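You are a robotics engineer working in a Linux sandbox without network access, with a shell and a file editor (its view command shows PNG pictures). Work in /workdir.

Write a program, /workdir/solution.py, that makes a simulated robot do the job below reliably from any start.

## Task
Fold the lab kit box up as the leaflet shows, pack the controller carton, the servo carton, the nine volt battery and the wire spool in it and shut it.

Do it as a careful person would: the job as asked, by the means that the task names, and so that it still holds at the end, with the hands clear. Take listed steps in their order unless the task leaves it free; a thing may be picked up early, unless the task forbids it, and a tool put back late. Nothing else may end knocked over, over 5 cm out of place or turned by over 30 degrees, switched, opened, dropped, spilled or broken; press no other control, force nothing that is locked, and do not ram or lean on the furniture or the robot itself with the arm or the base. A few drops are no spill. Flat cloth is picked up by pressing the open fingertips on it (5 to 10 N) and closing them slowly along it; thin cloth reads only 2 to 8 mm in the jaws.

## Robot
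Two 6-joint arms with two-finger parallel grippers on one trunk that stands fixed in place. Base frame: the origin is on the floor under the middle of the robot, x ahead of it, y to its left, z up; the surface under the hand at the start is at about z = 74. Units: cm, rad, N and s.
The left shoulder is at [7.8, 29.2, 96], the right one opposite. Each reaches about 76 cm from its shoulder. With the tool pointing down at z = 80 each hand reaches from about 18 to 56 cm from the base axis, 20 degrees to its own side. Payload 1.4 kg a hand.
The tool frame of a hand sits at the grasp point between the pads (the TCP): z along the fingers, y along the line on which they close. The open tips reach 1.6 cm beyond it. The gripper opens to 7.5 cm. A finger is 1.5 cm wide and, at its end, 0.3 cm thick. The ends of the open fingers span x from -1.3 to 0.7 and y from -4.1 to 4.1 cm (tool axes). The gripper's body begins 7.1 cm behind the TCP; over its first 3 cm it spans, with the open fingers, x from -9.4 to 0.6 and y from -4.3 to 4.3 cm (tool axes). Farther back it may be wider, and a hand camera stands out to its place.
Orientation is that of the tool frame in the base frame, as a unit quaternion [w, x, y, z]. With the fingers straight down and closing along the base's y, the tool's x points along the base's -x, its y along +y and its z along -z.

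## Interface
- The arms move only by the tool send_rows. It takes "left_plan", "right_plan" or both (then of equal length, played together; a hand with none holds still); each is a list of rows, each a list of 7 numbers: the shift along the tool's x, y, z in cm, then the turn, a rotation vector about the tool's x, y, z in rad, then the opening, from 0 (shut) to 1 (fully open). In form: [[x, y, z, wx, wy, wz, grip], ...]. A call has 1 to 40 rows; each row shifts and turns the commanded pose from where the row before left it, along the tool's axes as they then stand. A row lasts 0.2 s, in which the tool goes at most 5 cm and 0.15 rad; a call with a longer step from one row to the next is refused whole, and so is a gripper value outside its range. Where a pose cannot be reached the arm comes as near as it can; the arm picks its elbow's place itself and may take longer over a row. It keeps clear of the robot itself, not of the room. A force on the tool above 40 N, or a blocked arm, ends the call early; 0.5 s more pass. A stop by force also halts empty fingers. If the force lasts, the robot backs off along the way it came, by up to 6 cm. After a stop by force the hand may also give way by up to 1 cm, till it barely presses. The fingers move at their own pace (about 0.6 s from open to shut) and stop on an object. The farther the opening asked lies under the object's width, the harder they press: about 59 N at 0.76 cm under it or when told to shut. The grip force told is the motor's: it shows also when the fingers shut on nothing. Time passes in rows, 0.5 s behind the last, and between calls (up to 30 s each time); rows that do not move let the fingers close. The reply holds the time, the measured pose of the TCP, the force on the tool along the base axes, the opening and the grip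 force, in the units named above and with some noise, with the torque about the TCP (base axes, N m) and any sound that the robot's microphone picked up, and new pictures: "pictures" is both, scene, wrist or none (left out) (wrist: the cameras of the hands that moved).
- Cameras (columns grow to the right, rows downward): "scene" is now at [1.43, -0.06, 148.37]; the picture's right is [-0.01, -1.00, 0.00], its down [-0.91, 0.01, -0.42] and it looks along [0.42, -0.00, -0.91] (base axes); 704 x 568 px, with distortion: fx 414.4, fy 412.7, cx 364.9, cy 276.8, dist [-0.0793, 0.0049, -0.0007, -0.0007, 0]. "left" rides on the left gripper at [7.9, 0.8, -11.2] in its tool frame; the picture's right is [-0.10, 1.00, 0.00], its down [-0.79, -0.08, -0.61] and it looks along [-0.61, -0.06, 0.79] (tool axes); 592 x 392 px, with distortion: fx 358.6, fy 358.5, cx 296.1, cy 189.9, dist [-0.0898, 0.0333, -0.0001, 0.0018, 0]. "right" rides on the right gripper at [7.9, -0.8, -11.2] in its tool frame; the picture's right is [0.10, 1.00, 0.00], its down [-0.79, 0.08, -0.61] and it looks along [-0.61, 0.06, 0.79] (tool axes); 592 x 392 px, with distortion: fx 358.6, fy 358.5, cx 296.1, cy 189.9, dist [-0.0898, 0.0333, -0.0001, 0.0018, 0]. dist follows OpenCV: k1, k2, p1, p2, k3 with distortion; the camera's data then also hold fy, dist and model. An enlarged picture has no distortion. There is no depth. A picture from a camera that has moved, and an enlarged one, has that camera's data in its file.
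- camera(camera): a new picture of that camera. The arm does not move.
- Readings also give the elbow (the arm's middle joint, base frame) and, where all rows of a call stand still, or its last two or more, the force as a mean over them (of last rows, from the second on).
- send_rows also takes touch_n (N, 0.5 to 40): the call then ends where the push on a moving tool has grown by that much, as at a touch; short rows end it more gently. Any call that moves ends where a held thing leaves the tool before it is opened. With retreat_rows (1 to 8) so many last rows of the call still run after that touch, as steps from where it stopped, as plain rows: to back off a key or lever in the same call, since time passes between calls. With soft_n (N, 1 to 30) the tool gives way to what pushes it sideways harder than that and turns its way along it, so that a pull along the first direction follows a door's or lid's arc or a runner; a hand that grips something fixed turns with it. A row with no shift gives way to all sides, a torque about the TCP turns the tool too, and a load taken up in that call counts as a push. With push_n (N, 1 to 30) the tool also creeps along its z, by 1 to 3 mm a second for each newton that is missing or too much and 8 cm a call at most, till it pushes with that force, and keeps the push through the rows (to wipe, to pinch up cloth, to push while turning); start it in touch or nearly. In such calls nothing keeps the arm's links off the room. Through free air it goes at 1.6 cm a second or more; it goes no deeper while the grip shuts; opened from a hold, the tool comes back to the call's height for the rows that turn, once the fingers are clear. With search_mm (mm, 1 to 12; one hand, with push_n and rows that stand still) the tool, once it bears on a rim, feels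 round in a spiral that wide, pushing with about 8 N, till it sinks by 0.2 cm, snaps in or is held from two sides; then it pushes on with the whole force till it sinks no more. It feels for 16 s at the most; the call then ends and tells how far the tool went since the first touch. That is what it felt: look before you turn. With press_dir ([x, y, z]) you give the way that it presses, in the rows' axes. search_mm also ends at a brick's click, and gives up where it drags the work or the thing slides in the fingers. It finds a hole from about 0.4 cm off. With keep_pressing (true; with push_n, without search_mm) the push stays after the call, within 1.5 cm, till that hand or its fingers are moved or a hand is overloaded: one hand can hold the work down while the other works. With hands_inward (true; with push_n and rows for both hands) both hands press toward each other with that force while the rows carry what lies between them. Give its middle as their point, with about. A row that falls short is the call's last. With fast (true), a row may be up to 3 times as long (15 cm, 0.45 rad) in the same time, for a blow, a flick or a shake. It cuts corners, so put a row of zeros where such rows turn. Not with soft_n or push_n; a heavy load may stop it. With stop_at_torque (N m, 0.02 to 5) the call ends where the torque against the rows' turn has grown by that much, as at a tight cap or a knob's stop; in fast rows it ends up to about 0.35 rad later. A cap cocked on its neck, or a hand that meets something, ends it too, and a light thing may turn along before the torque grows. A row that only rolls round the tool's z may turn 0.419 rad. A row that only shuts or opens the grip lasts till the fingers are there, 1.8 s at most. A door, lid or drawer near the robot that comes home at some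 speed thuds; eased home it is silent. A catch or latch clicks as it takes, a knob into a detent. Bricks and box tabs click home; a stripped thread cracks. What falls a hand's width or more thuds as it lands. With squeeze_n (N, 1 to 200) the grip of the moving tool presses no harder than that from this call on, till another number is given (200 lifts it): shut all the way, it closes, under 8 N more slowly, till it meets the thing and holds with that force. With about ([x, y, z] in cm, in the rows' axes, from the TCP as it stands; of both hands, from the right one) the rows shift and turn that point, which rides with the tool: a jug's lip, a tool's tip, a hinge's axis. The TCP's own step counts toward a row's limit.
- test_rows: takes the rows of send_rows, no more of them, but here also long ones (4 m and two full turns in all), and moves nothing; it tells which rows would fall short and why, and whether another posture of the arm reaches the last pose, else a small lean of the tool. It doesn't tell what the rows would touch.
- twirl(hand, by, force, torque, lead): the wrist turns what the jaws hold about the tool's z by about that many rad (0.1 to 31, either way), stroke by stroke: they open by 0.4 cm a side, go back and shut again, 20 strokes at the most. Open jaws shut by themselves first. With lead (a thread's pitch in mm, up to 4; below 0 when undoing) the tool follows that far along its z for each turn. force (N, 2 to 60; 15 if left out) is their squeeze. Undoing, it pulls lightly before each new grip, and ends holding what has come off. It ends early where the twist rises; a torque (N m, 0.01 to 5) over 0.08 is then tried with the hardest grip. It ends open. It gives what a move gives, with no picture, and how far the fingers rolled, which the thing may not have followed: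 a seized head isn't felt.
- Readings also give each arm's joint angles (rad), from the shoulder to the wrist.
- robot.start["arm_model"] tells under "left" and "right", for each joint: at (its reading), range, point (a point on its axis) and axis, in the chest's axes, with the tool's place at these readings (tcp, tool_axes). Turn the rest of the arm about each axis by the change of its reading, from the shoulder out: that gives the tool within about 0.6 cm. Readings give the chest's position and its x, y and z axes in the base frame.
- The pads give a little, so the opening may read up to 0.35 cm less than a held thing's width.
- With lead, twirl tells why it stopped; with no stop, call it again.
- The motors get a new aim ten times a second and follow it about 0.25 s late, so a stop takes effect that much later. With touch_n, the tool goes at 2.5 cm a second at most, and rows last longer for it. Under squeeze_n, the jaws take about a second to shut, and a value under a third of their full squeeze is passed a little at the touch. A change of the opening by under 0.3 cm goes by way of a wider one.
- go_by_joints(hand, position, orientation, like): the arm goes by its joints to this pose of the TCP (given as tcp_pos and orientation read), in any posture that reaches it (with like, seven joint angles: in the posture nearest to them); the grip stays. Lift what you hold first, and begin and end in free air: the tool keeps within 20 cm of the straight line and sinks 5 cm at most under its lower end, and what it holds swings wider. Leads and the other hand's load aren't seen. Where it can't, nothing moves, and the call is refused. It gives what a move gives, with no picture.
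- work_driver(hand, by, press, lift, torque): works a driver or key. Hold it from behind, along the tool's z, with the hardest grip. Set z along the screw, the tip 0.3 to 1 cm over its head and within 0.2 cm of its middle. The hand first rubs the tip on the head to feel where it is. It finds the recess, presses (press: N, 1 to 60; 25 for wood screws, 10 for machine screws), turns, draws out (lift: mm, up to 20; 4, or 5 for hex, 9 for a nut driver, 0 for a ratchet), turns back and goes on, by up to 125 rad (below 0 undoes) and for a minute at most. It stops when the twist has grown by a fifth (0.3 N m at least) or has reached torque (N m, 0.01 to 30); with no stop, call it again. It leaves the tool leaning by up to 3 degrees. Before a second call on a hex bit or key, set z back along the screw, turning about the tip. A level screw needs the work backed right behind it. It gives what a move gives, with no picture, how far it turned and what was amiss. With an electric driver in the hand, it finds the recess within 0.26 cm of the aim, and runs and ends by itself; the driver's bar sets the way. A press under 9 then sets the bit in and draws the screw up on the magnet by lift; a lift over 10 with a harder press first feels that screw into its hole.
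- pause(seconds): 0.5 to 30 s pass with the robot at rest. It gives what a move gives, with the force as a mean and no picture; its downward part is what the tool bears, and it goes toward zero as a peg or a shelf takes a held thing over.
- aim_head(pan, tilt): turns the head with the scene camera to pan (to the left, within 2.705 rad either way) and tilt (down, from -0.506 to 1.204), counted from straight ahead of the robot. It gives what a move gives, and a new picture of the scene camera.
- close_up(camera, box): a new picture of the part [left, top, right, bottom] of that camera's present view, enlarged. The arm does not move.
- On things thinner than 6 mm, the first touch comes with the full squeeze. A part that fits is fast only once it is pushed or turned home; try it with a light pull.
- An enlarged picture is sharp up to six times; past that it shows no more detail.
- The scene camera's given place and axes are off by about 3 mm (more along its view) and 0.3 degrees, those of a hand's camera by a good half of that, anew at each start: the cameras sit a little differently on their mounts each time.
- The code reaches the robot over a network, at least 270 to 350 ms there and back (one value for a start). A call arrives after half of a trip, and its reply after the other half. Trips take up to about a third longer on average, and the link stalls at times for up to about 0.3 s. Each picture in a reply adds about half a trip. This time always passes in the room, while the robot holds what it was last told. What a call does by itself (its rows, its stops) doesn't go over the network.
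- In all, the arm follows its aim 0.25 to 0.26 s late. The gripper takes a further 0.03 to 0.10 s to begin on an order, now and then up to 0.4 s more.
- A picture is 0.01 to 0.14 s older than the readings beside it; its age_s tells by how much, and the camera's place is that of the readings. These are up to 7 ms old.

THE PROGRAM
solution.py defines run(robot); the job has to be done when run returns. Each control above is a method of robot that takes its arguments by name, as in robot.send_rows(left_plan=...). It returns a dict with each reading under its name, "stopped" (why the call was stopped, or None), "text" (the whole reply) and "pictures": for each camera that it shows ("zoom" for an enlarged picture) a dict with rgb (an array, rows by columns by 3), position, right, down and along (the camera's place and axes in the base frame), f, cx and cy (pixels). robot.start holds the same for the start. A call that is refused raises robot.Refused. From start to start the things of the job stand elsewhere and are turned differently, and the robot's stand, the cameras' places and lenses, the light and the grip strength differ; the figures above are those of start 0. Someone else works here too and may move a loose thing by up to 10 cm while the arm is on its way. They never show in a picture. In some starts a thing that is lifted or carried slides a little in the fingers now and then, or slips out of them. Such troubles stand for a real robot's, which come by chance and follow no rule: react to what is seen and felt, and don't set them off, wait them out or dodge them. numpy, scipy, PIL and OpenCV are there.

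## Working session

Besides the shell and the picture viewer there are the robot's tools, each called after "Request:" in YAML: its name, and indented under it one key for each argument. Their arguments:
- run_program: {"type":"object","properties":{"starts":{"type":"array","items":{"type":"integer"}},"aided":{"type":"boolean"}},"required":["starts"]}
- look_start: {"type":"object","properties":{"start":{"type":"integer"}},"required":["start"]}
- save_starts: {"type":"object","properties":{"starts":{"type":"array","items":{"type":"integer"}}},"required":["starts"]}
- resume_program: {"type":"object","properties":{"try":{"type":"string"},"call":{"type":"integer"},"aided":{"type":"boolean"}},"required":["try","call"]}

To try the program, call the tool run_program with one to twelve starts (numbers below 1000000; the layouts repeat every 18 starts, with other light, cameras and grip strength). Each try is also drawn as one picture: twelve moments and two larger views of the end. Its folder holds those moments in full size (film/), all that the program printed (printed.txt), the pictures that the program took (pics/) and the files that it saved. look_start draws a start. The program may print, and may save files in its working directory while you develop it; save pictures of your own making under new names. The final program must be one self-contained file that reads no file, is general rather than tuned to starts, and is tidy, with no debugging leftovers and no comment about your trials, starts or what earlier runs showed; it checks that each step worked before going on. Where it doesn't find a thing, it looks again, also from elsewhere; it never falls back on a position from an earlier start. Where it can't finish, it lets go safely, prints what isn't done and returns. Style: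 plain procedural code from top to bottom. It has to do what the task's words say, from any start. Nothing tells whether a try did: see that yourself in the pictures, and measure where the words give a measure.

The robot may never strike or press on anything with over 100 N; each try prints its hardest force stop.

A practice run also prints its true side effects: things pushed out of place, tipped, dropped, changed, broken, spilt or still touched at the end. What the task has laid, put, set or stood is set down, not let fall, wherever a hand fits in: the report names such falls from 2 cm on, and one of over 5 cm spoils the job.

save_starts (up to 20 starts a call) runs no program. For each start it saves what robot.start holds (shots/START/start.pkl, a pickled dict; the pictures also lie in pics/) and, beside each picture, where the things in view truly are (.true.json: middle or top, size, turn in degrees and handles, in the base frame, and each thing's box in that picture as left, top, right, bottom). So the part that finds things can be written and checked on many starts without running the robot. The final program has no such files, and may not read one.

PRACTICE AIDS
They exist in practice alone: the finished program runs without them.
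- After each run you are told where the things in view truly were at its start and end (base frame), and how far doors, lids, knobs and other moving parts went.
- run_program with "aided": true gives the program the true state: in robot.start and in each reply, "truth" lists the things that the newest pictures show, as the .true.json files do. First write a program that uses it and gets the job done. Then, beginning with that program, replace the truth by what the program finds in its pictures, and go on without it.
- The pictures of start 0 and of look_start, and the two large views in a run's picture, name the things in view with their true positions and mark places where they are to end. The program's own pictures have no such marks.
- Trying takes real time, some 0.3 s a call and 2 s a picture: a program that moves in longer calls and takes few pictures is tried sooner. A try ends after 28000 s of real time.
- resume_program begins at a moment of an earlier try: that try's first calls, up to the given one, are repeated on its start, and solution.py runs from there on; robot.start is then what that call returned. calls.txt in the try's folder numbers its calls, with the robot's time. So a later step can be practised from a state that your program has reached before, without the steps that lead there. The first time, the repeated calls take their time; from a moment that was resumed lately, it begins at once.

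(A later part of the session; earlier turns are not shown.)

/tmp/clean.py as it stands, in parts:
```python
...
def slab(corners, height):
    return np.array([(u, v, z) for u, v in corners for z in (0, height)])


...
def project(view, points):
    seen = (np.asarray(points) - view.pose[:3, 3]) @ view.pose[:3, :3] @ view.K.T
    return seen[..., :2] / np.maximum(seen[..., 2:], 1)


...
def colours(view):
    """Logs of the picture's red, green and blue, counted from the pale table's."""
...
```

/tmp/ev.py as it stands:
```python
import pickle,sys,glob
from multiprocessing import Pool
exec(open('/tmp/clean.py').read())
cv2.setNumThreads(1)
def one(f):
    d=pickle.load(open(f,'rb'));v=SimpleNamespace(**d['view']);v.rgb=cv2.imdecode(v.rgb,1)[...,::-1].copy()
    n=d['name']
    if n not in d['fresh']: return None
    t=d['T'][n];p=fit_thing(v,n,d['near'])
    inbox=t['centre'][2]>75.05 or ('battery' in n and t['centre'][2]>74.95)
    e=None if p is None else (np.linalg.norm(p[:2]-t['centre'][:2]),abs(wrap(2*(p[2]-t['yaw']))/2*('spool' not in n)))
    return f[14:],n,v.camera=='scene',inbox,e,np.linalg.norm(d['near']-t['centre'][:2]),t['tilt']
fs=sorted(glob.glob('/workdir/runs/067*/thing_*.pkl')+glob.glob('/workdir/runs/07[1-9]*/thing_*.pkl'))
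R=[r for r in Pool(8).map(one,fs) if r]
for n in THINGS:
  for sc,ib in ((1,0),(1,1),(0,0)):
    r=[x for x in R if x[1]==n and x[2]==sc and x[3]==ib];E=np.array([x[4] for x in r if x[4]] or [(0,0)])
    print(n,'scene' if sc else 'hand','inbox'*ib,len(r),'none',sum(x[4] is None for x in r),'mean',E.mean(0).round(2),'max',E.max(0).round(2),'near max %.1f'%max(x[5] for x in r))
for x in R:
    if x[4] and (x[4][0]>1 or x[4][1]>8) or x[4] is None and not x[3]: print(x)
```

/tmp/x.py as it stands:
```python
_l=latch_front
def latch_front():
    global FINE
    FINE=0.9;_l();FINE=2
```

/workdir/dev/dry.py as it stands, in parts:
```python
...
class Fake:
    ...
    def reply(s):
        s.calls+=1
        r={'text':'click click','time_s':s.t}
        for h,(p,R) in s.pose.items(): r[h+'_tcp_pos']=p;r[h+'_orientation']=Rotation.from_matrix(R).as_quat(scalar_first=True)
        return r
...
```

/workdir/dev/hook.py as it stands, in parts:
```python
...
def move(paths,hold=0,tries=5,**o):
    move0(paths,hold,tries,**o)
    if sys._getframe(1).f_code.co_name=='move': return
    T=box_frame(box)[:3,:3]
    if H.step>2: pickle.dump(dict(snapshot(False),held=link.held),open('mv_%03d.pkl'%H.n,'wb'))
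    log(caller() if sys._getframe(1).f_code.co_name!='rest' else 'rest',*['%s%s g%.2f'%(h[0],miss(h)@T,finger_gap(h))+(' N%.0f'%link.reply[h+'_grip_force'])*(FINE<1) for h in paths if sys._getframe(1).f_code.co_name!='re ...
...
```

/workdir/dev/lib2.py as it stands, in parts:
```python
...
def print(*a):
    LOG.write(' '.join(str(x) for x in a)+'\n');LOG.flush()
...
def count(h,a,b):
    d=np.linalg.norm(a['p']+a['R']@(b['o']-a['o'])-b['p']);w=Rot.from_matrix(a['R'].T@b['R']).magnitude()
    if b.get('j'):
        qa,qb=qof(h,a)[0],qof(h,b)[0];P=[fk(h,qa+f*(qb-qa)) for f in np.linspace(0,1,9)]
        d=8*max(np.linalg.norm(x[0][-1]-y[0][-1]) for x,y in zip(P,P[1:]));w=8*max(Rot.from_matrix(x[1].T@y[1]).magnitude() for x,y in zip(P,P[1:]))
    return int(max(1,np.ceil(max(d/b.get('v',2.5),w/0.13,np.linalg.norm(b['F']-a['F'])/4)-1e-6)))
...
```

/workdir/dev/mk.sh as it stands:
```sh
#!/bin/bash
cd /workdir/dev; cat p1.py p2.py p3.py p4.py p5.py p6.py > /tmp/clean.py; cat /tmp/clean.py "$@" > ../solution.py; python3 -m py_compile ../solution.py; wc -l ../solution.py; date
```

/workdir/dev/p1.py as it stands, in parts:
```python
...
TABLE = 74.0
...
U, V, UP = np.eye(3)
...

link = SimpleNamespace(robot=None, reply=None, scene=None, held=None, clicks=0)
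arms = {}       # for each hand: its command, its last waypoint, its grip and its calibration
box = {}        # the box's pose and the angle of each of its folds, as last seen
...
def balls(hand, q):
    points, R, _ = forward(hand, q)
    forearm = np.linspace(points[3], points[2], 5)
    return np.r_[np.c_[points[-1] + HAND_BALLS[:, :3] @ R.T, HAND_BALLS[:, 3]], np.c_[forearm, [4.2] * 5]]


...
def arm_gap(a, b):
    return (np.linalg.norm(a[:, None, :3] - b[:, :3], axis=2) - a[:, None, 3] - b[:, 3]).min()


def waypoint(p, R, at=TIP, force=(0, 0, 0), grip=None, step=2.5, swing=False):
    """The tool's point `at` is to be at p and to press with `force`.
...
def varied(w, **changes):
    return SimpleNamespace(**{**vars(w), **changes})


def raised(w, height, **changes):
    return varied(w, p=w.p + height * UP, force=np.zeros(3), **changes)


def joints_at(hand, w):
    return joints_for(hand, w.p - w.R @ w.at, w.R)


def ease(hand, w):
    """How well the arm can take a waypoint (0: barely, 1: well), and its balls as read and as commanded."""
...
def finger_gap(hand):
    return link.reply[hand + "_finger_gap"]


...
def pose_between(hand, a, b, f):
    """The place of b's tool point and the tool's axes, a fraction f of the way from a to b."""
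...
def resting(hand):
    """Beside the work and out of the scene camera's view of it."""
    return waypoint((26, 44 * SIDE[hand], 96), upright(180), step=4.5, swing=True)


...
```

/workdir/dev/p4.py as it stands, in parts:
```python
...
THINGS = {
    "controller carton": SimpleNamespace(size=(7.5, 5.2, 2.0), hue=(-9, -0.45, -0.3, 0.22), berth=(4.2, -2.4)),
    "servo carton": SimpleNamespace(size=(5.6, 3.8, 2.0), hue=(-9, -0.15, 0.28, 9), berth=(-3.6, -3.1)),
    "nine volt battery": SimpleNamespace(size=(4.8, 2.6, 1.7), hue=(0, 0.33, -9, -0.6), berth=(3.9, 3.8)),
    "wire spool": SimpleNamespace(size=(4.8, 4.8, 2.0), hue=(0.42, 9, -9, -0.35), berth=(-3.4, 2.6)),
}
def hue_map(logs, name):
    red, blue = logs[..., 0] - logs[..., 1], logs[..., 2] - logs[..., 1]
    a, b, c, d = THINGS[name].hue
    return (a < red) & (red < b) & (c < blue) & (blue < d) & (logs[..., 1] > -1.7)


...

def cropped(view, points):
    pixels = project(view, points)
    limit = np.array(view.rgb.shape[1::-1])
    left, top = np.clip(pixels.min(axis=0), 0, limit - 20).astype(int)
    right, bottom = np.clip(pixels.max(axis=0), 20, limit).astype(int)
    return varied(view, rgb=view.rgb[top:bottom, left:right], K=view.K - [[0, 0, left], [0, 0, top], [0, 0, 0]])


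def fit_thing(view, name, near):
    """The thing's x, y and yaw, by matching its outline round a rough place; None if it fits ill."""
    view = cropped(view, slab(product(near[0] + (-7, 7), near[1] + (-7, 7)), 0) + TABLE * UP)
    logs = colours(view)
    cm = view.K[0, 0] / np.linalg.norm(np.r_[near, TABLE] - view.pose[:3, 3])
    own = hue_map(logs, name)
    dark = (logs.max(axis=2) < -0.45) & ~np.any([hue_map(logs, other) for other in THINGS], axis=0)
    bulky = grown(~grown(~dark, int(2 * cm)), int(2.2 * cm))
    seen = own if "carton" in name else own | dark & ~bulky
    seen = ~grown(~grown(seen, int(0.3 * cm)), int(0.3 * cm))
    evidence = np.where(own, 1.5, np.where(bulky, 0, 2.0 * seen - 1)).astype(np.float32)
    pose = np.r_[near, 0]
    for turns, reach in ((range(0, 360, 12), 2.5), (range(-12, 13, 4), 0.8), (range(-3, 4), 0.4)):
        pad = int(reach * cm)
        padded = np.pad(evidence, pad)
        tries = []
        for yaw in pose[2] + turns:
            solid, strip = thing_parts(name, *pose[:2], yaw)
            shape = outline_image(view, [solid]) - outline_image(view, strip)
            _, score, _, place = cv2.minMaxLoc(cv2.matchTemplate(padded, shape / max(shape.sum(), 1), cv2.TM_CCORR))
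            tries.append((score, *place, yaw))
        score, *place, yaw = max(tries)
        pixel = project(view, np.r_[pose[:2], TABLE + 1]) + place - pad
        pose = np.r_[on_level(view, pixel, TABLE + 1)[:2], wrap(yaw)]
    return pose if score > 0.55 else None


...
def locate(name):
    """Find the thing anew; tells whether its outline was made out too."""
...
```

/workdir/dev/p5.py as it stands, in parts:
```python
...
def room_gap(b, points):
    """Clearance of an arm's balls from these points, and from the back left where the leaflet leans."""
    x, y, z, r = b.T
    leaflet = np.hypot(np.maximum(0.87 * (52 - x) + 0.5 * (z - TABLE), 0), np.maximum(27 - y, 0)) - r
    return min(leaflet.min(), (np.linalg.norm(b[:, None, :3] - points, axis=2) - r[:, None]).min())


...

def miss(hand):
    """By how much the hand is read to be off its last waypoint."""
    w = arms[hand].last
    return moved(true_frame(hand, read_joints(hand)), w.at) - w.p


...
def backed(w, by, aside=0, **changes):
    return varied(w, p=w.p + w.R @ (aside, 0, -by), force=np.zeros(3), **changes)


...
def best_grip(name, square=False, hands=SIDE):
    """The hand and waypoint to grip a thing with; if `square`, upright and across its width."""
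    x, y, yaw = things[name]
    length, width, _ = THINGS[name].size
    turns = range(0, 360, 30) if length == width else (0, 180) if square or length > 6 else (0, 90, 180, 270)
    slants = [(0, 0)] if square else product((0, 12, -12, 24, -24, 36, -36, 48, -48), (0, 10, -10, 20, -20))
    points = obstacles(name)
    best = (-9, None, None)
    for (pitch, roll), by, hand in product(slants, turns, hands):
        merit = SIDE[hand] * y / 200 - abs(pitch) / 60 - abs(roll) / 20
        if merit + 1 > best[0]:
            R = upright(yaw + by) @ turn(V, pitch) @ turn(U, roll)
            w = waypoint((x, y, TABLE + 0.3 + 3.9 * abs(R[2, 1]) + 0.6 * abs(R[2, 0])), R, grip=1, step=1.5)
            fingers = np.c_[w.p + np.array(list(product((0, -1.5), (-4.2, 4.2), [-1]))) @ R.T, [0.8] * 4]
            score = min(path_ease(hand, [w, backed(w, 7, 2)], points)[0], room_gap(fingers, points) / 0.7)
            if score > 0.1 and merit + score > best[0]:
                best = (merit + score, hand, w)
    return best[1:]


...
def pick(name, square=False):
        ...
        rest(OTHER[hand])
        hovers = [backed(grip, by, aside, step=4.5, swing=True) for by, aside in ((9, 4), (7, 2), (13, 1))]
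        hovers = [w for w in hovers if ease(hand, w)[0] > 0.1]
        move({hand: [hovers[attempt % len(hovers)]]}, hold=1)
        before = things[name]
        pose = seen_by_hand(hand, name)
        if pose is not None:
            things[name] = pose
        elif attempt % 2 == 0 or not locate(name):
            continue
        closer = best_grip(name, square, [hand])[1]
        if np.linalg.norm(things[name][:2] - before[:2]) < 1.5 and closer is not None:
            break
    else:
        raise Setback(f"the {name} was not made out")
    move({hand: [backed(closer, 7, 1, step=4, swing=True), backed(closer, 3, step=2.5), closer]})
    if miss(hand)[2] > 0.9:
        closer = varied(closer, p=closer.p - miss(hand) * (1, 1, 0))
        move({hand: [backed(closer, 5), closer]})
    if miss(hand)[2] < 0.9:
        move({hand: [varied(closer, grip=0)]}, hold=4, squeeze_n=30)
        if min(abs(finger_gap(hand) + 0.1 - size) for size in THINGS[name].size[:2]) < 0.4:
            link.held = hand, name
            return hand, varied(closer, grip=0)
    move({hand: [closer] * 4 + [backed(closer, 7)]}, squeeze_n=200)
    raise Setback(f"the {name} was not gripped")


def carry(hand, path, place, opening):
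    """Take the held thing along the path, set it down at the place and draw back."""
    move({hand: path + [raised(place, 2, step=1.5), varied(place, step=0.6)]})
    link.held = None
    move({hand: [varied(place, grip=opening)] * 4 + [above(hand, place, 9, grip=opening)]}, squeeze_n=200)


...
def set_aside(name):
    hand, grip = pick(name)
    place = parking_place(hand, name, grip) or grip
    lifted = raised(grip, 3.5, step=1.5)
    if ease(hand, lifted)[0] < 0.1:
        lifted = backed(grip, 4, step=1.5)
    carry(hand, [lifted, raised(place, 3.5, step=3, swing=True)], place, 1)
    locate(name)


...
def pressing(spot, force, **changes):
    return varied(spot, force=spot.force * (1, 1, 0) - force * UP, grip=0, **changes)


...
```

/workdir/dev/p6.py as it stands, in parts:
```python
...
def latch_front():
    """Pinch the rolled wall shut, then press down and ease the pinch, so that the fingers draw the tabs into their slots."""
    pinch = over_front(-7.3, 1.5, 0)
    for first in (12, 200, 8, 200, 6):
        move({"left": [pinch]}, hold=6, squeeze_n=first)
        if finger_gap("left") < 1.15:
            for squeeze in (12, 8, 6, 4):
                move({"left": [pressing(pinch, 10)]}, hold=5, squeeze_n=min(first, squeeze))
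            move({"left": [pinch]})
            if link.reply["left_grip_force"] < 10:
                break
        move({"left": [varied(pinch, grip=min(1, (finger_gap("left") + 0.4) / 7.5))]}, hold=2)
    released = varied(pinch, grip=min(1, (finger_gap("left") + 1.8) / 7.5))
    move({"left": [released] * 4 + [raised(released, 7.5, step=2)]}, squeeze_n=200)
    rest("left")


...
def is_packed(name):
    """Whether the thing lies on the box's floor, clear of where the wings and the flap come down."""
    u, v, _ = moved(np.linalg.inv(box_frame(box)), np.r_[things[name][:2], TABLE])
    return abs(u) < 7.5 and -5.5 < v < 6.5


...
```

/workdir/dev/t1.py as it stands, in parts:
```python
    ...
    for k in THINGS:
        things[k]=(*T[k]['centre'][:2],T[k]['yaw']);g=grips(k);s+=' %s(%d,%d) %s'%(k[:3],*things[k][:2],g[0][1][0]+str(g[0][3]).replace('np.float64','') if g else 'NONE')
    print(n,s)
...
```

```bash
cd /workdir/dev; cat > /tmp/ed.py <<'E'
def sub(f,old,new):
    s=open(f).read();assert s.count(old)==1,(f,old,s.count(old));open(f,'w').write(s.replace(old,new))
def between(f,a,b,new):
    s=open(f).read();i=s.index(a);j=s.index(b,i);open(f,'w').write(s[:i]+new+s[j:])
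E
python3 - <<'E'
exec(open('/tmp/ed.py').read())
between('p6.py','    for first in (12, 200, 8, 200, 6):','    released = varied(pinch','''    move({"left": [pinch]}, hold=6, squeeze_n=12)
    for _ in range(6):
        move({"left": [varied(pinch, grip=min(1, (finger_gap("left") + 0.4) / 7.5))]}, hold=2)
        move({"left": [pinch]}, hold=6, squeeze_n=200)
        if finger_gap("left") < 1.15:
            for squeeze in (12, 8, 6, 4):
                move({"left": [pressing(pinch, 10)]}, hold=5, squeeze_n=squeeze)
            move({"left": [pinch]})
            if link.reply["left_grip_force"] < 12:
                break
''')
between('p4.py','def cropped(','    cm = view.K','''def cropped(view, points):
    """The part of the view that shows these points, and its colours."""
    pixels = project(view, points)
    limit = np.array(view.rgb.shape[1::-1])
    left, top = np.clip(pixels.min(axis=0), 0, limit - 20).astype(int)
    right, bottom = np.clip(pixels.max(axis=0), 20, limit).astype(int)
    part = varied(view, rgb=view.rgb[top:bottom, left:right], K=view.K - [[0, 0, left], [0, 0, top], [0, 0, 0]])
    return part, colours(view)[top:bottom, left:right]


def fit_thing(view, name, near):
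    """The thing's x, y and yaw, by matching its outline round a rough place; None if it fits ill."""
    view, logs = cropped(view, slab(product(near[0] + (-7, 7), near[1] + (-7, 7)), 0) + TABLE * UP)
''')
sub('p4.py','''    dark = (logs.max(axis=2) < -0.45) & ~np.any([hue_map(logs, other) for other in THINGS], axis=0)
''','''    card = (logs[..., 0] - logs[..., 2] > 0.3) & (logs[..., 0] > -1.2)
    dark = (logs.max(axis=2) < -0.45) & ~card & ~np.any([hue_map(logs, other) for other in THINGS], axis=0)
''')
sub('p4.py','return pose if score > 0.55 else None','return pose if score > 0.55 and np.linalg.norm(pose[:2] - near) < THINGS[name].size[0] / 2 else None')
sub('p5.py','for size in THINGS[name].size[:2]) < 0.4','for size in THINGS[name].size) < 0.4')
between('p5.py','    lifted = raised(grip, 3.5, step=1.5)','    locate(name)\n\n\ndef clear_table','''    height = 8 if box["left side"] > 45 else 3.5
    lifted = raised(grip, height, step=1.5)
    if ease(hand, lifted)[0] < 0.1:
        lifted = backed(grip, height + 0.5, step=1.5)
    carry(hand, [lifted, raised(place, height, step=3, swing=True)], place, 1)
''')
sub('p5.py','''            if score > 0.1 and merit + score > best[0]:
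                best = (merit + score, hand, w)
    return best[1:]
''','''            if score > 0.1 and merit + score > best[0] and way_is_clear(hand, backed(w, 7, 2, swing=True), points):
                best = (merit + score, hand, w)
    return best[1:]
''')
sub('p5.py','''def miss(hand):''','''def way_is_clear(hand, w, points):
    """Whether the hand keeps off these points as it swings from its rest to the waypoint."""
    poses = [waypoint(*pose_between(hand, resting(hand), w, f)) for f in (0.4, 0.55, 0.7, 0.85)]
    return min(room_gap(balls(hand, joints_at(hand, pose)), points) for pose in poses) > 0


def miss(hand):''')
E
./mk.sh hook.py /tmp/x.py; time python3 /tmp/ev.py | cut -c1-170 | sed 's/np.float64//g'
```

```text
1712 ../solution.py
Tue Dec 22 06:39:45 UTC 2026
controller carton scene  77 none 0 mean [0.21 0.36] max [0.41 1.  ] near max 1.4
controller carton scene inbox 24 none 0 mean [1.17 0.33] max [2.09 1.  ] near max 1.0
controller carton hand  45 none 0 mean [0.26 0.38] max [0.64 3.  ] near max 3.4
servo carton scene  81 none 0 mean [0.2  0.42] max [0.42 2.  ] near max 1.3
servo carton scene inbox 24 none 0 mean [0.46 0.79] max [1.5 2. ] near max 0.7
servo carton hand  47 none 0 mean [0.28 0.57] max [1.21 2.  ] near max 1.2
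nine volt battery scene  80 none 0 mean [0.24 1.48] max [0.45 4.  ] near max 1.7
nine volt battery scene inbox 24 none 0 mean [0.25 0.29] max [0.56 1.  ] near max 1.6
nine volt battery hand  48 none 0 mean [0.4  1.88] max [ 0.91 12.  ] near max 1.9
wire spool scene  84 none 3 mean [0.25 0.  ] max [0.51 0.  ] near max 1.1
wire spool scene inbox 31 none 0 mean [0.32 0.  ] max [1.08 0.  ] near max 1.4
wire spool hand  54 none 0 mean [0.33 0.  ] max [0.69 0.  ] near max 0.8
('067_start16/thing_345.pkl', 'controller carton', True, True, ((1.173749139003176), (1.0)), (0.8360435056796611), 0)
('067_start20/thing_047.pkl', 'nine volt battery', False, False, ((0.6797149375986296), (12.0)), (1.2429538848408324), 0)
('067_start20/thing_307.pkl', 'servo carton', True, True, ((1.4990113502070872), (2.0)), (0.6201942887657489), 0)
('067_start28/thing_284.pkl', 'servo carton', True, True, ((1.307280095928139), (2.0)), (0.3681859471170487), 0)
('067_start30/thing_045.pkl', 'wire spool', True, False, None, (1.122973929615844), 0)
('067_start30/thing_327.pkl', 'controller carton', True, True, ((1.822424282273971), (0.0)), (0.7991943490004976), 0)
('067_start7/thing_271.pkl', 'controller carton', True, True, ((1.959299593978534), (1.0)), (0.8505028292543747), 0)
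('067_start8/thing_065.pkl', 'servo carton', False, False, ((1.0767119676762649), (0.0)), (0.41305118931008794), 0)
('067_start8/thing_290.pkl', 'controller carton', True, True, ((2.0364527716979763), (1.0)), (1.000436612519013), 0)
('067_start9/thing_296.pkl', 'controller carton', True, True, ((1.0322210363943771), (1.0)), (0.8191727466209824), 0)
('071_start36/thing_281.pkl', 'controller carton', True, True, ((2.0888114584380726), (1.0)), (0.971921624361596), 0)
('071_start38/thing_047.pkl', 'nine volt battery', False, False, ((0.6198133616803261), (11.0)), (1.203511752470006), 0)
('071_start38/thing_290.pkl', 'controller carton', True, True, ((1.0943610497830003), (0.0)), (0.5414399552628186), 0)
('071_start39/thing_281.pkl', 'controller carton', True, True, ((1.653389156134463), (1.0)), (0.6720673455544063), 0)
('071_start39/thing_350.pkl', 'wire spool', True, True, ((1.0603720657113818), (0.0)), (1.4026350393080926), 38)
('071_start39/thing_362.pkl', 'wire spool', True, True, ((1.0831367466891781), (0.0)), (1.400971860665797), 38)
('071_start39/thing_369.pkl', 'wire spool', True, True, ((1.0583779421938209), (0.0)), (1.4012267480432234), 38)
('071_start46/thing_320.pkl', 'servo carton', True, True, ((1.2932142116810244), (2.0)), (0.4150344279917152), 0)
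('071_start47/thing_267.pkl', 'controller carton', True, True, ((1.7397556145661535), (1.0)), (0.7053762779313426), 0)
('071_start48/thing_045.pkl', 'wire spool', True, False, None, (0.9133438870119985), 0)
('071_start48/thing_073.pkl', 'wire spool', True, False, None, (0.9129920207577257), 0)
('071_start48/thing_112.pkl', 'servo carton', False, False, ((1.2065937737443633), (0.0)), (0.6931915399906547), 0)
('071_start48/thing_320.pkl', 'controller carton', True, True, ((1.7621237677488624), (0.0)), (0.733717277395527), 0)
real	3m24.256s
user	6m26.847s
sys	0m3.096s
```

```bash
cd /workdir/dev; python3 - <<'E'
exec(open('/tmp/ed.py').read())
sub('p6.py','''"""Whether the thing lies on the box's floor, clear of where the wings and the flap come down."""''','''"""Whether the thing lies between the box's walls."""''')
sub('p6.py','return abs(u) < 7.5 and -5.5 < v < 6.5','return abs(u) < 8 and abs(v) < 7')
E
./mk.sh hook.py /tmp/x.py; (SHORT=1 timeout 560 python3 dry.py 0 1 2 3 4 5 6 7 8 > /tmp/d1.txt 2>&1 &) ; SHORT=1 timeout 560 python3 dry.py 9 10 11 12 13 14 15 16 17 > /tmp/d2.txt 2>&1; sleep 20; cat /tmp/d1.txt /tmp/d2.txt | cut -c1-140 | paste - - | cut -c1-200
```

```text
1712 ../solution.py
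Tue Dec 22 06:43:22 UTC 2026
== layout 0	   sim 316 s, 84 calls, cpu 21
   ! pick:916<set_aside:970 l leaflet -1.36	   ! pick:921<set_aside:970 l leaflet -1.36
   ! carry:931<carry:71 l leaflet -0.37	== layout 1
   sim 312 s, 84 calls, cpu 21	== layout 2
   sim 291 s, 78 calls, cpu 20	== layout 3
   sim 302 s, 78 calls, cpu 19	== layout 4
   sim 317 s, 84 calls, cpu 19	== layout 5
   sim 317 s, 84 calls, cpu 16	== layout 6
   sim 313 s, 84 calls, cpu 13	   ! carry:931<carry:71 l leaflet -0.70
== layout 7	   sim 299 s, 78 calls, cpu 18
== layout 8	   sim 310 s, 84 calls, cpu 18
   ! carry:931<carry:71 l leaflet -0.24	   ! carry:933<carry:71 l leaflet -0.24
== layout 9	   sim 296 s, 78 calls, cpu 20
== layout 10	   sim 293 s, 77 calls, cpu 19
   ! carry:931<carry:71 l leaflet -1.60	== layout 11
   sim 285 s, 72 calls, cpu 20	   ! carry:931<carry:71 r leeway j3 0.02
== layout 12	   sim 313 s, 84 calls, cpu 28
   ! pick:916<set_aside:970 r body -0.22	   ! pick:921<set_aside:970 r body -0.22
   ! carry:931<carry:71 r body -0.08	   ! pick:904<set_aside:970 l body 0.11
   ! pick:916<set_aside:970 l body -0.19	   ! pick:921<set_aside:970 l body -0.19
   ! carry:931<carry:71 l body 0.13	   ! carry:931<carry:71 l leaflet -1.10
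   ! carry:933<carry:71 l leaflet -1.10	== layout 13
   sim 312 s, 84 calls, cpu 18	== layout 14
   sim 292 s, 78 calls, cpu 17	== layout 15
   sim 303 s, 78 calls, cpu 16	   ! pick:904<set_aside:970 r body 0.05
== layout 16	   sim 296 s, 78 calls, cpu 19
== layout 17	   sim 300 s, 78 calls, cpu 18
```

```bash
cd /workdir/dev; sed -n '/handling the box/,$p' p5.py; cat p3.py
```

```text
# ---------------------------------------------------------------- handling the box

def pressing(spot, force, **changes):
    return varied(spot, force=spot.force * (1, 1, 0) - force * UP, grip=0, **changes)


def hold_down(hand, spot, force):
    move({hand: [raised(spot, 9, grip=0, step=4.5, swing=True)]})
    check_box_unmoved()
    move({hand: [raised(spot, 1.2), varied(spot, force=-3 * UP, step=0.35), pressing(spot, force)]})


def let_up(hand):
    w = arms[hand].last
    move({hand: [raised(w, 0, step=2.5), raised(w, 9, step=2.5)]})
    rest(hand)


def way_to(goal):
    """Poses of the box in small steps from where it lies to the goal (x, y, yaw)."""
    start = np.array([box["x"], box["y"], wrap(box["yaw"] + 120) - 120])
    steps = int(max(np.linalg.norm((goal - start)[:2]) / 2.5, abs(goal[2] - start[2]) / 10)) + 1
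    return [dict(box, **dict(zip(POSE, pose))) for pose in np.linspace(start, goal, steps + 1)]


def riding(w, model):
    """The waypoint carried along with the box to another pose."""
    T = box_frame(model) @ np.linalg.inv(box_frame(box))
    return varied(w, p=moved(T, w.p), R=T[:3, :3] @ w.R)


def slide(hand, pinch, way):
    move({hand: [raised(riding(pinch, model), 0.1, grip=0, step=1.2) for model in way]}, hold=2)
    box.update(way[-1])


def lies_at(goal):
    return np.hypot(box["x"] - goal[0], box["y"] - goal[1]) < 2 and abs(wrap(box["yaw"] - goal[2])) < 6


def shove_to(goal):
    """Slide the flat blank to the goal under one fingertip of each hand."""
    for _ in range(5):
        if lies_at(goal):
            return
        way = way_to(goal)
        across = turn(UP, -way[len(way) // 2]["yaw"]) @ V
        paths = {}
        for hand, s in SIDE.items():
            spots = [moved(box_frame(model), 11 * s * across + CARD * UP) for model in way]
            pulls = np.gradient(spots, axis=0)
            forces = 4 * pulls / np.linalg.norm(pulls, axis=1, keepdims=True) - 8 * UP
            choices = [[waypoint(p, lean((-back, s, 0), tilt) @ upright(azimuth * s), force=force, grip=0, step=1)
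                        for p, force in zip(spots, forces)]
                       for back, tilt, azimuth in product((0.5, 0, 1.2), (20, 33), (180, 120))]
            paths[hand] = max(choices, key=lambda path: path_ease(hand, path + [raised(path[0], 6), raised(path[-1], 6)], obstacles())[0])
        move({hand: [raised(path[0], 6, step=4.5, swing=True)] for hand, path in paths.items()})
        check_box_unmoved()
        move({hand: [raised(path[0], 1.2, step=2), varied(path[0], force=-3 * UP, step=0.35), varied(path[0], force=-8 * UP), *path]
              for hand, path in paths.items()}, hold=2)
        for _ in range(3):
            move({hand: [varied(arm.last, force=arm.last.force - np.clip(miss(hand), -1.5, 1.5) * (1.2, 1.2, 0))]
                  for hand, arm in arms.items()}, hold=2)
        move({hand: [varied(arm.last, force=arm.last.force * part) for part in (0.7, 0.4, 0.2, 0)] + [raised(arm.last, 6, step=2.5)]
              for hand, arm in arms.items()})
        rest()
        box.update(way[-1])
        look()
    raise Setback("the blank was not brought to its place")


def drag_to(goal):
    """Slide the box to the goal by a side wall, taking a new hold where the arm's reach ends."""
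    for _ in range(5):
        if lies_at(goal):
            return
        way = way_to(goal)
        holds = []
        for hand, side, along, azimuth, pitch in product(SIDE, SIDE, (0, -3, 3), (90, -90), (0, 15, -15, 30, -30)):
            if box[side + " side"] > 70:
                pinch = on_box((-9.65 * SIDE[side], along, 2.6), turn(U, pitch) @ upright(azimuth), step=1.2)
                scores = []
                for model in way:
                    scores.append(min(ease(hand, riding(pinch, model))[0], 1))
                    if scores[-1] < 0.3 or ease(hand, raised(riding(pinch, model), 6))[0] < 0.1:
                        scores.pop()
                        break
                holds.append((len(scores), min(scores, default=0) - abs(pitch) / 100 - abs(along) / 20, hand, pinch))
        count, _, hand, pinch = max(holds, key=lambda hold: hold[:2])
        if count < 2:
            raise Setback("there is no way to take hold of the box")
        move({hand: [raised(pinch, 7, grip=0.45, step=4.5, swing=True)]})
        check_box_unmoved()
        move({hand: [pinch, varied(pinch, grip=0)]}, hold=4)
        gripped = finger_gap(hand) > 0.1
        if gripped:
            slide(hand, pinch, way[:count])
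        w = raised(arms[hand].last, 0, grip=0.45, step=2.5)
        move({hand: [w] * 4 + [raised(w, 6)]})
        rest(hand)
        look()
    raise Setback("the box was not brought to its place")


def flat_panel(crease, way, R):
    """A flat panel's crease, the way it extends, and the axes of the hand that is to lift it."""
    return SimpleNamespace(crease=np.array(crease, float), way=np.array(way, float), R=R)


def beside(panel, out, z, tilt, inward=0, upward=0, step=0.5, grip=0, swing=False):
    """The finger that pushes is so far out from the crease, leans outward by tilt and pushes so hard."""
    face = 3.75 * grip if grip else -0.25
    at = (0.6 * np.sign(np.round(-panel.R[2, 0], 2)), face * np.sign(panel.R[:, 1] @ panel.way), 1.6)
    return on_box(panel.crease + out * panel.way + z * UP, lean(panel.way, tilt) @ panel.R, at,
                  upward * UP - inward * panel.way, grip=grip, step=step, swing=swing)


def under(panel, angle, radius, tilt, inward=0, around=0, step=0.4, grip=0):
    """As beside, on the underside of the panel raised by the angle, pushing along and across it."""
    c, s, _ = heading(angle)
    return beside(panel, radius * c + s * CARD / 2, radius * s + (1 - c) * CARD / 2, tilt,
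                  inward * c + around * s, around * c - inward * s, step, grip)


# ---------------------------------------------------------------- the side walls

def pry_side(hand, panel, spot):
    """Lift the edge off the table by friction, far enough that a little of the bend stays."""
    L = 5.32
    move({hand: [beside(panel, L + 1.2, 8, 5, step=4, swing=True), beside(panel, L + 1.2, 1.2, 5, step=2),
                 beside(panel, L + 1.2, 0, 5, 0, -2, 0.35), beside(panel, L, 0, 5, 6, -3, 0.4)]})
    lift = ((0, 13, -2, 0.4), (3, 13, 1.5, 0.3), (15, 13, 4.5, 0.3), (26, 13, 5, 0.3), (40, 12, 5, 0.3))
    move({hand: [under(panel, angle, L, 5, *push) for angle, *push in lift], OTHER[hand]: [spot]}, hold=3)
    move({hand: [under(panel, 28, L + 0.3, 5, step=1), beside(panel, L + 1.3, 6, 15, step=2)]})


def scoop_side(hand, panel):
    """Get one finger's pad under the raised edge and bend the side further."""
    L = 5.32
    move({hand: [beside(panel, L + 1.3, 6, 38, step=4, grip=0.6, swing=True), beside(panel, L + 1.3, 1.2, 38, step=2, grip=0.6),
                 beside(panel, L + 1.3, 0.1, 38, 0, -2.5, 0.35, 0.6), beside(panel, L - 0.3, 0.1, 38, 5, -2, 0.4, 0.6)]})
    lift = ((3, 5, 2), (15, 4, 4), (35, 3, 4), (55, 2, 4))
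    move({hand: [under(panel, angle, L - 0.5, 38, *push, 0.5, 0.6) for angle, *push in lift]}, hold=8)
    move({hand: [under(panel, 35, L - 0.4, 38, step=1, grip=0.6), beside(panel, L + 3, 8, 35, step=2, grip=0.6)]})


def raise_side(side):
    """Fold a side right over, so that it springs back to upright."""
    other, wall, ears = OTHER[side], side + " side", (side + " front ear", side + " back ear")
    if box[wall] > 70:
        return
    (drag_to if box[other + " side"] > 70 else shove_to)(FOR_SIDES)
    way = -SIDE[side] * U
    panel = flat_panel(9.65 * way, way, upright(-90))
    spot = on_box(CARD * UP - 0.5 * way, lean(-way - 0.27 * V, 34) @ upright(-90), force=5 * way - 22 * UP)
    hold_down(other, raised(spot, 0), 20)
    if box[wall] < 12:
        pry_side(side, panel, spot)
    if box[wall] < 30:
        scoop_side(side, panel)
    move({side: [beside(panel, 8, 8, 35, step=4, swing=True), beside(panel, 7, 1, 40, step=1.5)]
          + [under(panel, angle, 4.2, tilt, 0, around, 0.7) for angle, tilt, around in ((15, 40, 0), (45, 40, 3), (80, 30, 3.5))]})
    over = ((100, 25, 0, 3.5), (120, 20, 0, 3.5), (137, 10, 0, 4), (142, 10, 1.5, 9), (146, 10, 2.5, 14), (149, 10, 3.3, 19))
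    move({side: [under(panel, angle, 4.2, *push, 0.7) for angle, *push in over], other: [varied(spot, force=-12 * UP)]}, hold=35)
    move({side: [under(panel, angle, 4.2, tilt, step=1.2) for angle, tilt in ((135, 10), (100, 20), (70, 20))]
          + [beside(panel, 2.5, 9, 10, step=2)]})
    rest(side)
    let_up(other)
    box.update({wall: 93, ears[0]: -42, ears[1]: -42})
    look(wall, *ears)
    if box[wall] < 70:
        raise Setback(f"the {wall} did not stay up")


# ---------------------------------------------------------------- calibration

PLACING = POSE + ("z", "pitch", "roll")


def viewpoints(hand, count=7):
    """Poses from which the hand's camera sees the blank, as unlike each other as may be."""
    middle = moved(box_frame(box), (0, 4, 0))
    found = []
    for azimuth, toward, tilt in product(range(0, 360, 20), range(0, 360, 45), (15, 35)):
        R = lean(heading(toward), tilt) @ upright(azimuth)
        sight = R @ (-0.53, 0, 0.85)
        w = waypoint(middle - 33 * sight - R @ (7.9, 0, -11.2), R, TCP, grip=1, step=4.5, swing=True)
        score, b = ease(hand, w)
        if score > 0.8 and sight[2] < -0.7 and w.p[2] > TABLE + 10 and w.p[1] * SIDE[hand] > -12:
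            x, y, _, r = b[0].T
            if np.all((x + r < 50) | (y < 12)):
                found.append((joints_at(hand, w), w))
    chosen = [min(found, key=lambda view: view[0][5])]
    while len(chosen) < count:
        chosen.append(max(found, key=lambda view: min(
            np.linalg.norm((view[0] - q) * (2, 2, 2, 2, 2, 1)) for q, _ in chosen)))
    return [w for _, w in sorted(chosen, key=lambda view: view[0][5])]


def set_calibration(hand, x):
    """Joint offsets, the camera's mount, and the arm's shift and tilt about the middle of its reach."""
    middle = np.array([42, 26 * SIDE[hand], 86])
    q = inverse(hand, middle, upright(180))
    arms[hand].offset, mounts[hand] = x[:6], x[6:12]
    arms[hand].footing = (rigid(np.eye(3), middle) @ twist(np.r_[x[12:], 0])
                          @ rigid(np.eye(3), -tool_frame(hand, q + x[:6])[:3, 3]))


def reconcile(sights):
    """Calibrate arms and cameras so that all sights of the blank agree."""
    hand_spread = [0.01, 0.01, 0.015, 0.04, 0.035, 0.04] + [0.17] * 3 + [0.003] * 3 + [0.3] * 3 + [0.006, 0.02]
    spread = np.array(2 * hand_spread + [0.3, 0.3, 0.45] + [0.005] * 3 + [100] * 3)
    floor = np.diag([0.05, 0.05, 0.1, 0.05, 0.1, 0.1]) ** 2
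    weights = [np.linalg.cholesky(np.linalg.inv(np.linalg.inv(firmness) / 16 + floor)).T for *_, firmness in sights]

    def apply(x):
        left, right, mounts["scene"], shift = np.split(x * spread, [17, 34, 40])
        set_calibration("left", left)
        set_calibration("right", right)
        return {**box, **{name: box[name] + change for name, change in zip(POSE, shift)}}

    def disagreement(x):
        blank = box_frame(apply(x))
        errors = []
        for (view, seen, _), weight in zip(sights, weights):
            T = view.pose @ np.linalg.inv(camera_pose(view)) @ blank
            yaw, pitch, roll = Rotation.from_matrix(T[:3, :3]).as_euler("ZYX", degrees=True)
            errors.append(weight @ wrap(np.r_[T[:2, 3], yaw, T[2, 3], pitch, roll] - [seen[name] for name in PLACING]))
        return np.array(errors)

    x, trust = np.zeros(len(spread)), np.ones((len(sights), 1))
    for _ in range(5):
        errors = disagreement(x)
        J = np.stack([((disagreement(x + 1e-4 * e) - errors) * trust).ravel() / 1e-4 for e in np.eye(len(x))], axis=1)
        x -= np.linalg.solve(J.T @ J + np.eye(len(x)), J.T @ (errors * trust).ravel() + x)
        trust = 1 / np.hypot(1, np.linalg.norm(disagreement(x), axis=1, keepdims=True) / 5)
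    box.update(apply(x))
    return trust.ravel()


def calibrate():
    """Find the blank, and look at it with every camera."""
    for pan, tilt in ((0, 1.1), (0.4, 0.9), (-0.4, 0.9)):
        link.reply = ask("aim_head", pan=pan, tilt=tilt)
        link.scene = as_view(link.reply["pictures"]["scene"], "scene")
        found = find_box(link.scene, box)
        if found:
            break
    else:
        raise Setback("the blank was not found")
    box.update(found)
    look()
    views = [close_up(np.concatenate(box_parts(box)), 25)]
    for hand in SIDE:
        for w in viewpoints(hand):
            move({hand: [w]}, hold=1)
            views.append(shoot(hand))
        rest(hand)
    check_box_unmoved()
    sights = [(view, *fit_box(view, box, PLACING)[::2]) for view in views]
    agreeing = [view.camera for view, trust in zip(views, reconcile(sights)) if trust > 0.6]
    link.scene = shoot("scene")
    if min(agreeing.count(hand) for hand in SIDE) < 4:
        raise Setback("the cameras do not agree")
```

```bash
cd /workdir/dev; python3 - <<'E'
exec(open('/tmp/ed.py').read())
sub('p1.py','held=None, clicks=0)','held=None, clicks=0, folds=())')
E
./mk.sh; mkdir -p old/v072; cp p?.py old/v072; python3 -m pyflakes ../solution.py 2>&1 | head; python3 - <<'E'
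import ast,re
src=open('/workdir/solution.py').read();t=ast.parse(src)
names=[n.name for n in ast.walk(t) if isinstance(n,(ast.FunctionDef,ast.ClassDef))]+[x.id for n in t.body if isinstance(n,ast.Assign) for x in ast.walk(n.targets[0]) if isinstance(x,ast.Name)]
print([n for n in names if len(re.findall(r'\b'+n+r'\b',src))<2])
for f in ast.walk(t):
    if isinstance(f,ast.FunctionDef):
        st={x.id for x in ast.walk(f) if isinstance(x,ast.Name) and isinstance(x.ctx,ast.Store)}|{a.arg for a in f.args.args};ld={x.id for x in ast.walk(f) if isinstance(x,ast.Name) and isinstance(x.ctx,ast.Load)}
        if st-ld-{'_'}: print(f.name,st-ld)
print(max(map(len,src.split('\n'))),sum(len(l)>120 for l in src.split('\n')))
E
```

```text
1594 ../solution.py
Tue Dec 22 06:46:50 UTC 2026
python3.13: No module named pyflakes
['arm_gap']
144 26
```

```bash
cd /workdir/dev; python3 - <<'E'
exec(open('/tmp/ed.py').read())
between('p1.py','def arm_gap(a, b):','def waypoint(','')
E
grep -n "arm_gap" *.py | head -3; ./mk.sh; cp p?.py old/v072
```

```text
dry.py:49:            g=arm_gap(B['left'],B['right'])
t14.py:20:        room=room_gap(b[0,1:],pts);g0=arm_gap(b[0],sw[0]);g1=min(arm_gap(b[1],sw0[1]),arm_gap(b2[1],sw[1]));bg=body_gap(b[1])
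1590 ../solution.py
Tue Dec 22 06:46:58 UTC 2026
```

Request:
run_program:
  starts: [100,101,102,103,104,105,106,107,108,109,110,111]

```text
start 100: the program ran to its end; ended at 1021 s after 349 calls; force stops 0; side effects: none; picture: runs/072_start100/film.png
truly, at the start (base frame, cm): lab kit box middle [40.1, -1.7, 74.1], turned -92.0 degrees; controller carton middle [48.0, 35.5, 75.0], turned -101.0 degrees; lab kit box inside top [40.2, -1.7, 74.3], turned -92.0 degrees; servo carton middle [52.7, 19.9, 75.0], turned -23.0 degrees; nine volt battery middle [33.7, -25.5, 74.8], turned -46.0 degrees; wire spool middle [50.3, -26.4, 75.0], turned 127.0 degrees; lab kit box left front ear middle [30.3, 11.0, 74.1], turned to -0.0 degrees (shut 90.0, open 0.0); lab kit box right front ear middle [29.3, -13.6, 74.1], turned to -0.0 degrees (shut 90.0, open 0.0); lab kit box left side middle [40.5, 10.7, 74.1], turned to 0.0 degrees (shut 90.0, open 0.0); lab kit box right side middle [39.6, -14.0, 74.1], turned to 0.0 degrees (shut 90.0, open 0.0); lab kit box front wall middle [29.7, -1.3, 74.1], turned to -0.0 degrees (shut 90.0, open 0.0); lab kit box wall top middle [26.7, -1.2, 74.1], turned to -0.0 degrees (shut 90.0, open 0.0); lab kit box inner wall middle [23.8, -1.0, 74.1], turned to -0.0 degrees (shut 90.0, open 0.0); lab kit box left back ear middle [50.8, 10.3, 74.1], turned to 0.0 degrees (shut 90.0, open 0.0); lab kit box right back ear middle [49.8, -14.3, 74.1], turned to 0.0 degrees (shut 90.0, open 0.0); lab kit box back wall middle [50.4, -2.0, 74.1], turned to -0.0 degrees (shut 90.0, open 0.0)
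truly, at the end (base frame, cm): lab kit box middle [39.3, 5.1, 74.1], turned 176.0 degrees; servo carton middle [42.3, 7.8, 75.3], turned -4.0 degrees; lab kit box wall top middle [39.8, 12.5, 79.5], turned to 88.9 degrees (shut 90.0, open 0.0); lab kit box front wall middle [39.8, 12.8, 76.8], turned to 89.5 degrees (shut 90.0, open 0.0); lab kit box inner wall middle [39.7, 12.1, 76.9], turned to 90.3 degrees (shut 90.0, open 0.0); lab kit box lid flap middle [39.7, 11.6, 77.1], turned to 86.9 degrees (shut 90.0, open 0.0); lab kit box right side middle [29.6, 5.8, 76.8], turned to 89.9 degrees (shut 90.0, open 0.0); lab kit box right lid wing middle [30.0, 5.4, 77.4], turned to 89.1 degrees (shut 90.0, open 0.0)
truly, parts that move: lab kit box left front ear turns from 90 (shut) to 0 (open) degrees: -0 at the start, -75.3 to 141.4 on the way, 89.6 at the end; lab kit box right front ear turns from 90 (shut) to 0 (open) degrees: -0 at the start, -76.7 to 141 on the way, 89.6 at the end; lab kit box left side turns from 90 (shut) to 0 (open) degrees: 0 at the start, 0 to 160 on the way, 89.9 at the end; lab kit box right side turns from 90 (shut) to 0 (open) degrees: 0 at the start, 0 to 160.4 on the way, 89.9 at the end; lab kit box front wall turns from 90 (shut) to 0 (open) degrees: -0 at the start, -0.1 to 91 on the way, 89.5 at the end; lab kit box wall top turns from 90 (shut) to 0 (open) degrees: -0 at the start, -0 to 96.4 on the way, 88.9 at the end; lab kit box inner wall turns from 90 (shut) to 0 (open) degrees: -0 at the start, -0 to 112.1 on the way, 90.3 at the end; lab kit box left back ear turns from 90 (shut) to 0 (open) degrees: 0 at the start, -75.3 to 151.8 on the way, 87.3 at the end
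the servo carton was not gripped
The box is folded, packed and shut.

start 101: the program ran to its end; ended at 999 s after 328 calls; force stops 0; side effects: none; picture: runs/072_start101/film.png
truly, at the start (base frame, cm): lab kit box middle [32.3, 10.5, 74.1], turned -77.0 degrees; controller carton middle [29.8, 33.9, 75.0], turned -11.0 degrees; lab kit box inside top [32.5, 10.6, 74.3], turned -77.0 degrees; servo carton middle [39.3, 46.6, 75.0], turned -99.0 degrees; nine volt battery middle [54.4, -23.6, 74.8], turned -152.0 degrees; wire spool middle [50.8, -11.2, 75.0], turned -136.0 degrees; lab kit box left side middle [29.5, 22.5, 74.1], turned to 0.0 degrees (shut 90.0, open 0.0); lab kit box left back ear middle [39.5, 24.9, 74.1], turned to 0.0 degrees (shut 90.0, open 0.0); lab kit box left front ear middle [19.5, 20.1, 74.1], turned to -0.0 degrees (shut 90.0, open 0.0); lab kit box back wall middle [42.4, 12.9, 74.1], turned to -0.0 degrees (shut 90.0, open 0.0); lab kit box front wall middle [22.3, 8.1, 74.1], turned to -0.0 degrees (shut 90.0, open 0.0); lab kit box left lid wing middle [49.6, 26.2, 74.1], turned to 0.0 degrees (shut 90.0, open 0.0); lab kit box wall top middle [19.4, 7.4, 74.1], turned to -0.0 degrees (shut 90.0, open 0.0); lab kit box inner wall middle [16.5, 6.8, 74.1], turned to -0.0 degrees (shut 90.0, open 0.0); lab kit box lid middle [51.9, 15.2, 74.1], turned to -0.0 degrees (shut 90.0, open 0.0); lab kit box right side middle [35.2, -1.5, 74.1], turned to 0.0 degrees (shut 90.0, open 0.0)
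truly, at the end (base frame, cm): lab kit box middle [38.7, 4.6, 74.1], turned 174.0 degrees; servo carton middle [42.4, 7.5, 75.3], turned 177.0 degrees; lab kit box wall top middle [39.5, 11.9, 79.5], turned to 89.6 degrees (shut 90.0, open 0.0); lab kit box front wall middle [39.5, 12.2, 76.8], turned to 89.5 degrees (shut 90.0, open 0.0); lab kit box inner wall middle [39.4, 11.5, 76.8], turned to 89.7 degrees (shut 90.0, open 0.0); lab kit box lid flap middle [39.4, 11.0, 77.2], turned to 87.0 degrees (shut 90.0, open 0.0); lab kit box right side middle [29.1, 5.6, 76.8], turned to 89.7 degrees (shut 90.0, open 0.0); lab kit box right lid wing middle [29.4, 5.1, 77.4], turned to 88.3 degrees (shut 90.0, open 0.0)
truly, parts that move: lab kit box left side turns from 90 (shut) to 0 (open) degrees: 0 at the start, 0 to 160.3 on the way, 89.3 at the end; lab kit box left back ear turns from 90 (shut) to 0 (open) degrees: 0 at the start, -76.1 to 156.9 on the way, 88.4 at the end; lab kit box left front ear turns from 90 (shut) to 0 (open) degrees: -0 at the start, -76.1 to 142.1 on the way, 89.6 at the end; lab kit box back wall turns from 90 (shut) to 0 (open) degrees: -0 at the start, -0.9 to 90.5 on the way, 87.6 at the end; lab kit box front wall turns from 90 (shut) to 0 (open) degrees: -0 at the start, -0.1 to 91 on the way, 89.5 at the end; lab kit box left lid wing turns from 90 (shut) to 0 (open) degrees: 0 at the start, -0.1 to 156.5 on the way, 91.2 at the end; lab kit box wall top turns from 90 (shut) to 0 (open) degrees: -0 at the start, -0 to 97.3 on the way, 89.6 at the end; lab kit box inner wall turns from 90 (shut) to 0 (open) degrees: -0 at the start, -0 to 107.5 on the way, 89.7 at the end
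The box is folded, packed and shut.

start 102: the program ran to its end; ended at 1031 s after 358 calls; force stops 0; side effects: none; picture: runs/072_start102/film.png
truly, at the start (base frame, cm): lab kit box middle [37.2, -2.6, 74.1], turned -100.0 degrees; controller carton middle [26.0, 29.9, 75.0], turned -31.0 degrees; lab kit box inside top [37.3, -2.6, 74.3], turned -100.0 degrees; servo carton middle [19.0, 18.9, 75.0], turned 168.0 degrees; nine volt battery middle [28.4, -22.1, 74.8], turned 94.0 degrees; wire spool middle [18.5, -21.3, 75.0], turned 73.0 degrees; lab kit box left front ear middle [29.2, 11.3, 74.1], turned to -0.0 degrees (shut 90.0, open 0.0); lab kit box left side middle [39.3, 9.5, 74.1], turned to 0.0 degrees (shut 90.0, open 0.0); lab kit box right side middle [35.0, -14.7, 74.1], turned to 0.0 degrees (shut 90.0, open 0.0); lab kit box right front ear middle [24.9, -12.9, 74.1], turned to -0.0 degrees (shut 90.0, open 0.0); lab kit box front wall middle [27.0, -0.8, 74.1], turned to -0.0 degrees (shut 90.0, open 0.0); lab kit box wall top middle [24.0, -0.3, 74.1], turned to -0.0 degrees (shut 90.0, open 0.0); lab kit box inner wall middle [21.2, 0.2, 74.1], turned to -0.0 degrees (shut 90.0, open 0.0); lab kit box right back ear middle [45.1, -16.5, 74.1], turned to 0.0 degrees (shut 90.0, open 0.0); lab kit box left back ear middle [49.4, 7.7, 74.1], turned to 0.0 degrees (shut 90.0, open 0.0); lab kit box back wall middle [47.3, -4.4, 74.1], turned to -0.0 degrees (shut 90.0, open 0.0)
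truly, at the end (base frame, cm): lab kit box middle [39.2, 4.0, 74.1], turned 174.0 degrees; servo carton middle [43.0, 6.5, 75.3], turned 174.0 degrees; box leaflet middle [58.0, 44.2, 87.3], turned -84.0 degrees; lab kit box wall top middle [40.0, 11.3, 79.4], turned to 90.9 degrees (shut 90.0, open 0.0); lab kit box front wall middle [40.0, 11.6, 76.8], turned to 89.5 degrees (shut 90.0, open 0.0); lab kit box inner wall middle [39.9, 10.9, 76.8], turned to 88.3 degrees (shut 90.0, open 0.0); lab kit box lid flap middle [39.9, 10.5, 77.2], turned to 87.2 degrees (shut 90.0, open 0.0); lab kit box right side middle [29.6, 5.0, 76.8], turned to 89.9 degrees (shut 90.0, open 0.0); lab kit box right lid wing middle [30.0, 4.6, 77.4], turned to 91.1 degrees (shut 90.0, open 0.0)
truly, parts that move: lab kit box left front ear turns from 90 (shut) to 0 (open) degrees: -0 at the start, -77.2 to 141.7 on the way, 89.6 at the end; lab kit box left side turns from 90 (shut) to 0 (open) degrees: 0 at the start, 0 to 160.6 on the way, 89.9 at the end; lab kit box right side turns from 90 (shut) to 0 (open) degrees: 0 at the start, 0 to 160.5 on the way, 89.9 at the end; lab kit box right front ear turns from 90 (shut) to 0 (open) degrees: -0 at the start, -76.7 to 141.4 on the way, 89.6 at the end; lab kit box front wall turns from 90 (shut) to 0 (open) degrees: -0 at the start, -0.1 to 91.1 on the way, 89.5 at the end; lab kit box wall top turns from 90 (shut) to 0 (open) degrees: -0 at the start, -0 to 96.4 on the way, 90.9 at the end; lab kit box inner wall turns from 90 (shut) to 0 (open) degrees: -0 at the start, -0 to 110.5 on the way, 88.3 at the end; lab kit box right back ear turns from 90 (shut) to 0 (open) degrees: 0 at the start, -76.7 to 157.4 on the way, 89.5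 at the end
the nine volt battery slipped out
The box is folded, packed and shut.

start 103: the program ran to its end; ended at 1033 s after 348 calls; force stops 0; side effects: none; picture: runs/072_start103/film.png
truly, at the start (base frame, cm): lab kit box middle [39.0, 5.3, 74.1], turned -133.0 degrees; controller carton middle [45.9, 30.2, 75.0], turned -180.0 degrees; lab kit box inside top [39.1, 5.2, 74.3], turned -133.0 degrees; servo carton middle [36.7, 33.1, 75.0], turned -162.0 degrees; nine volt battery middle [41.3, -24.3, 74.8], turned -106.0 degrees; wire spool middle [30.0, -20.0, 75.0], turned 172.0 degrees; lab kit box right side middle [30.6, -3.7, 74.1], turned to 0.0 degrees (shut 90.0, open 0.0); lab kit box left front ear middle [39.9, 21.3, 74.1], turned to -0.0 degrees (shut 90.0, open 0.0); lab kit box front wall middle [31.4, 12.3, 74.1], turned to -0.0 degrees (shut 90.0, open 0.0); lab kit box wall top middle [29.2, 14.4, 74.1], turned to -0.0 degrees (shut 90.0, open 0.0); lab kit box inner wall middle [27.1, 16.4, 74.1], turned to -0.0 degrees (shut 90.0, open 0.0); lab kit box right front ear middle [23.1, 3.3, 74.1], turned to -0.0 degrees (shut 90.0, open 0.0); lab kit box left side middle [47.4, 14.3, 74.1], turned to 0.0 degrees (shut 90.0, open 0.0); lab kit box right back ear middle [38.1, -10.7, 74.1], turned to 0.0 degrees (shut 90.0, open 0.0); lab kit box back wall middle [46.5, -1.8, 74.1], turned to -0.0 degrees (shut 90.0, open 0.0); lab kit box left back ear middle [54.9, 7.3, 74.1], turned to 0.0 degrees (shut 90.0, open 0.0)
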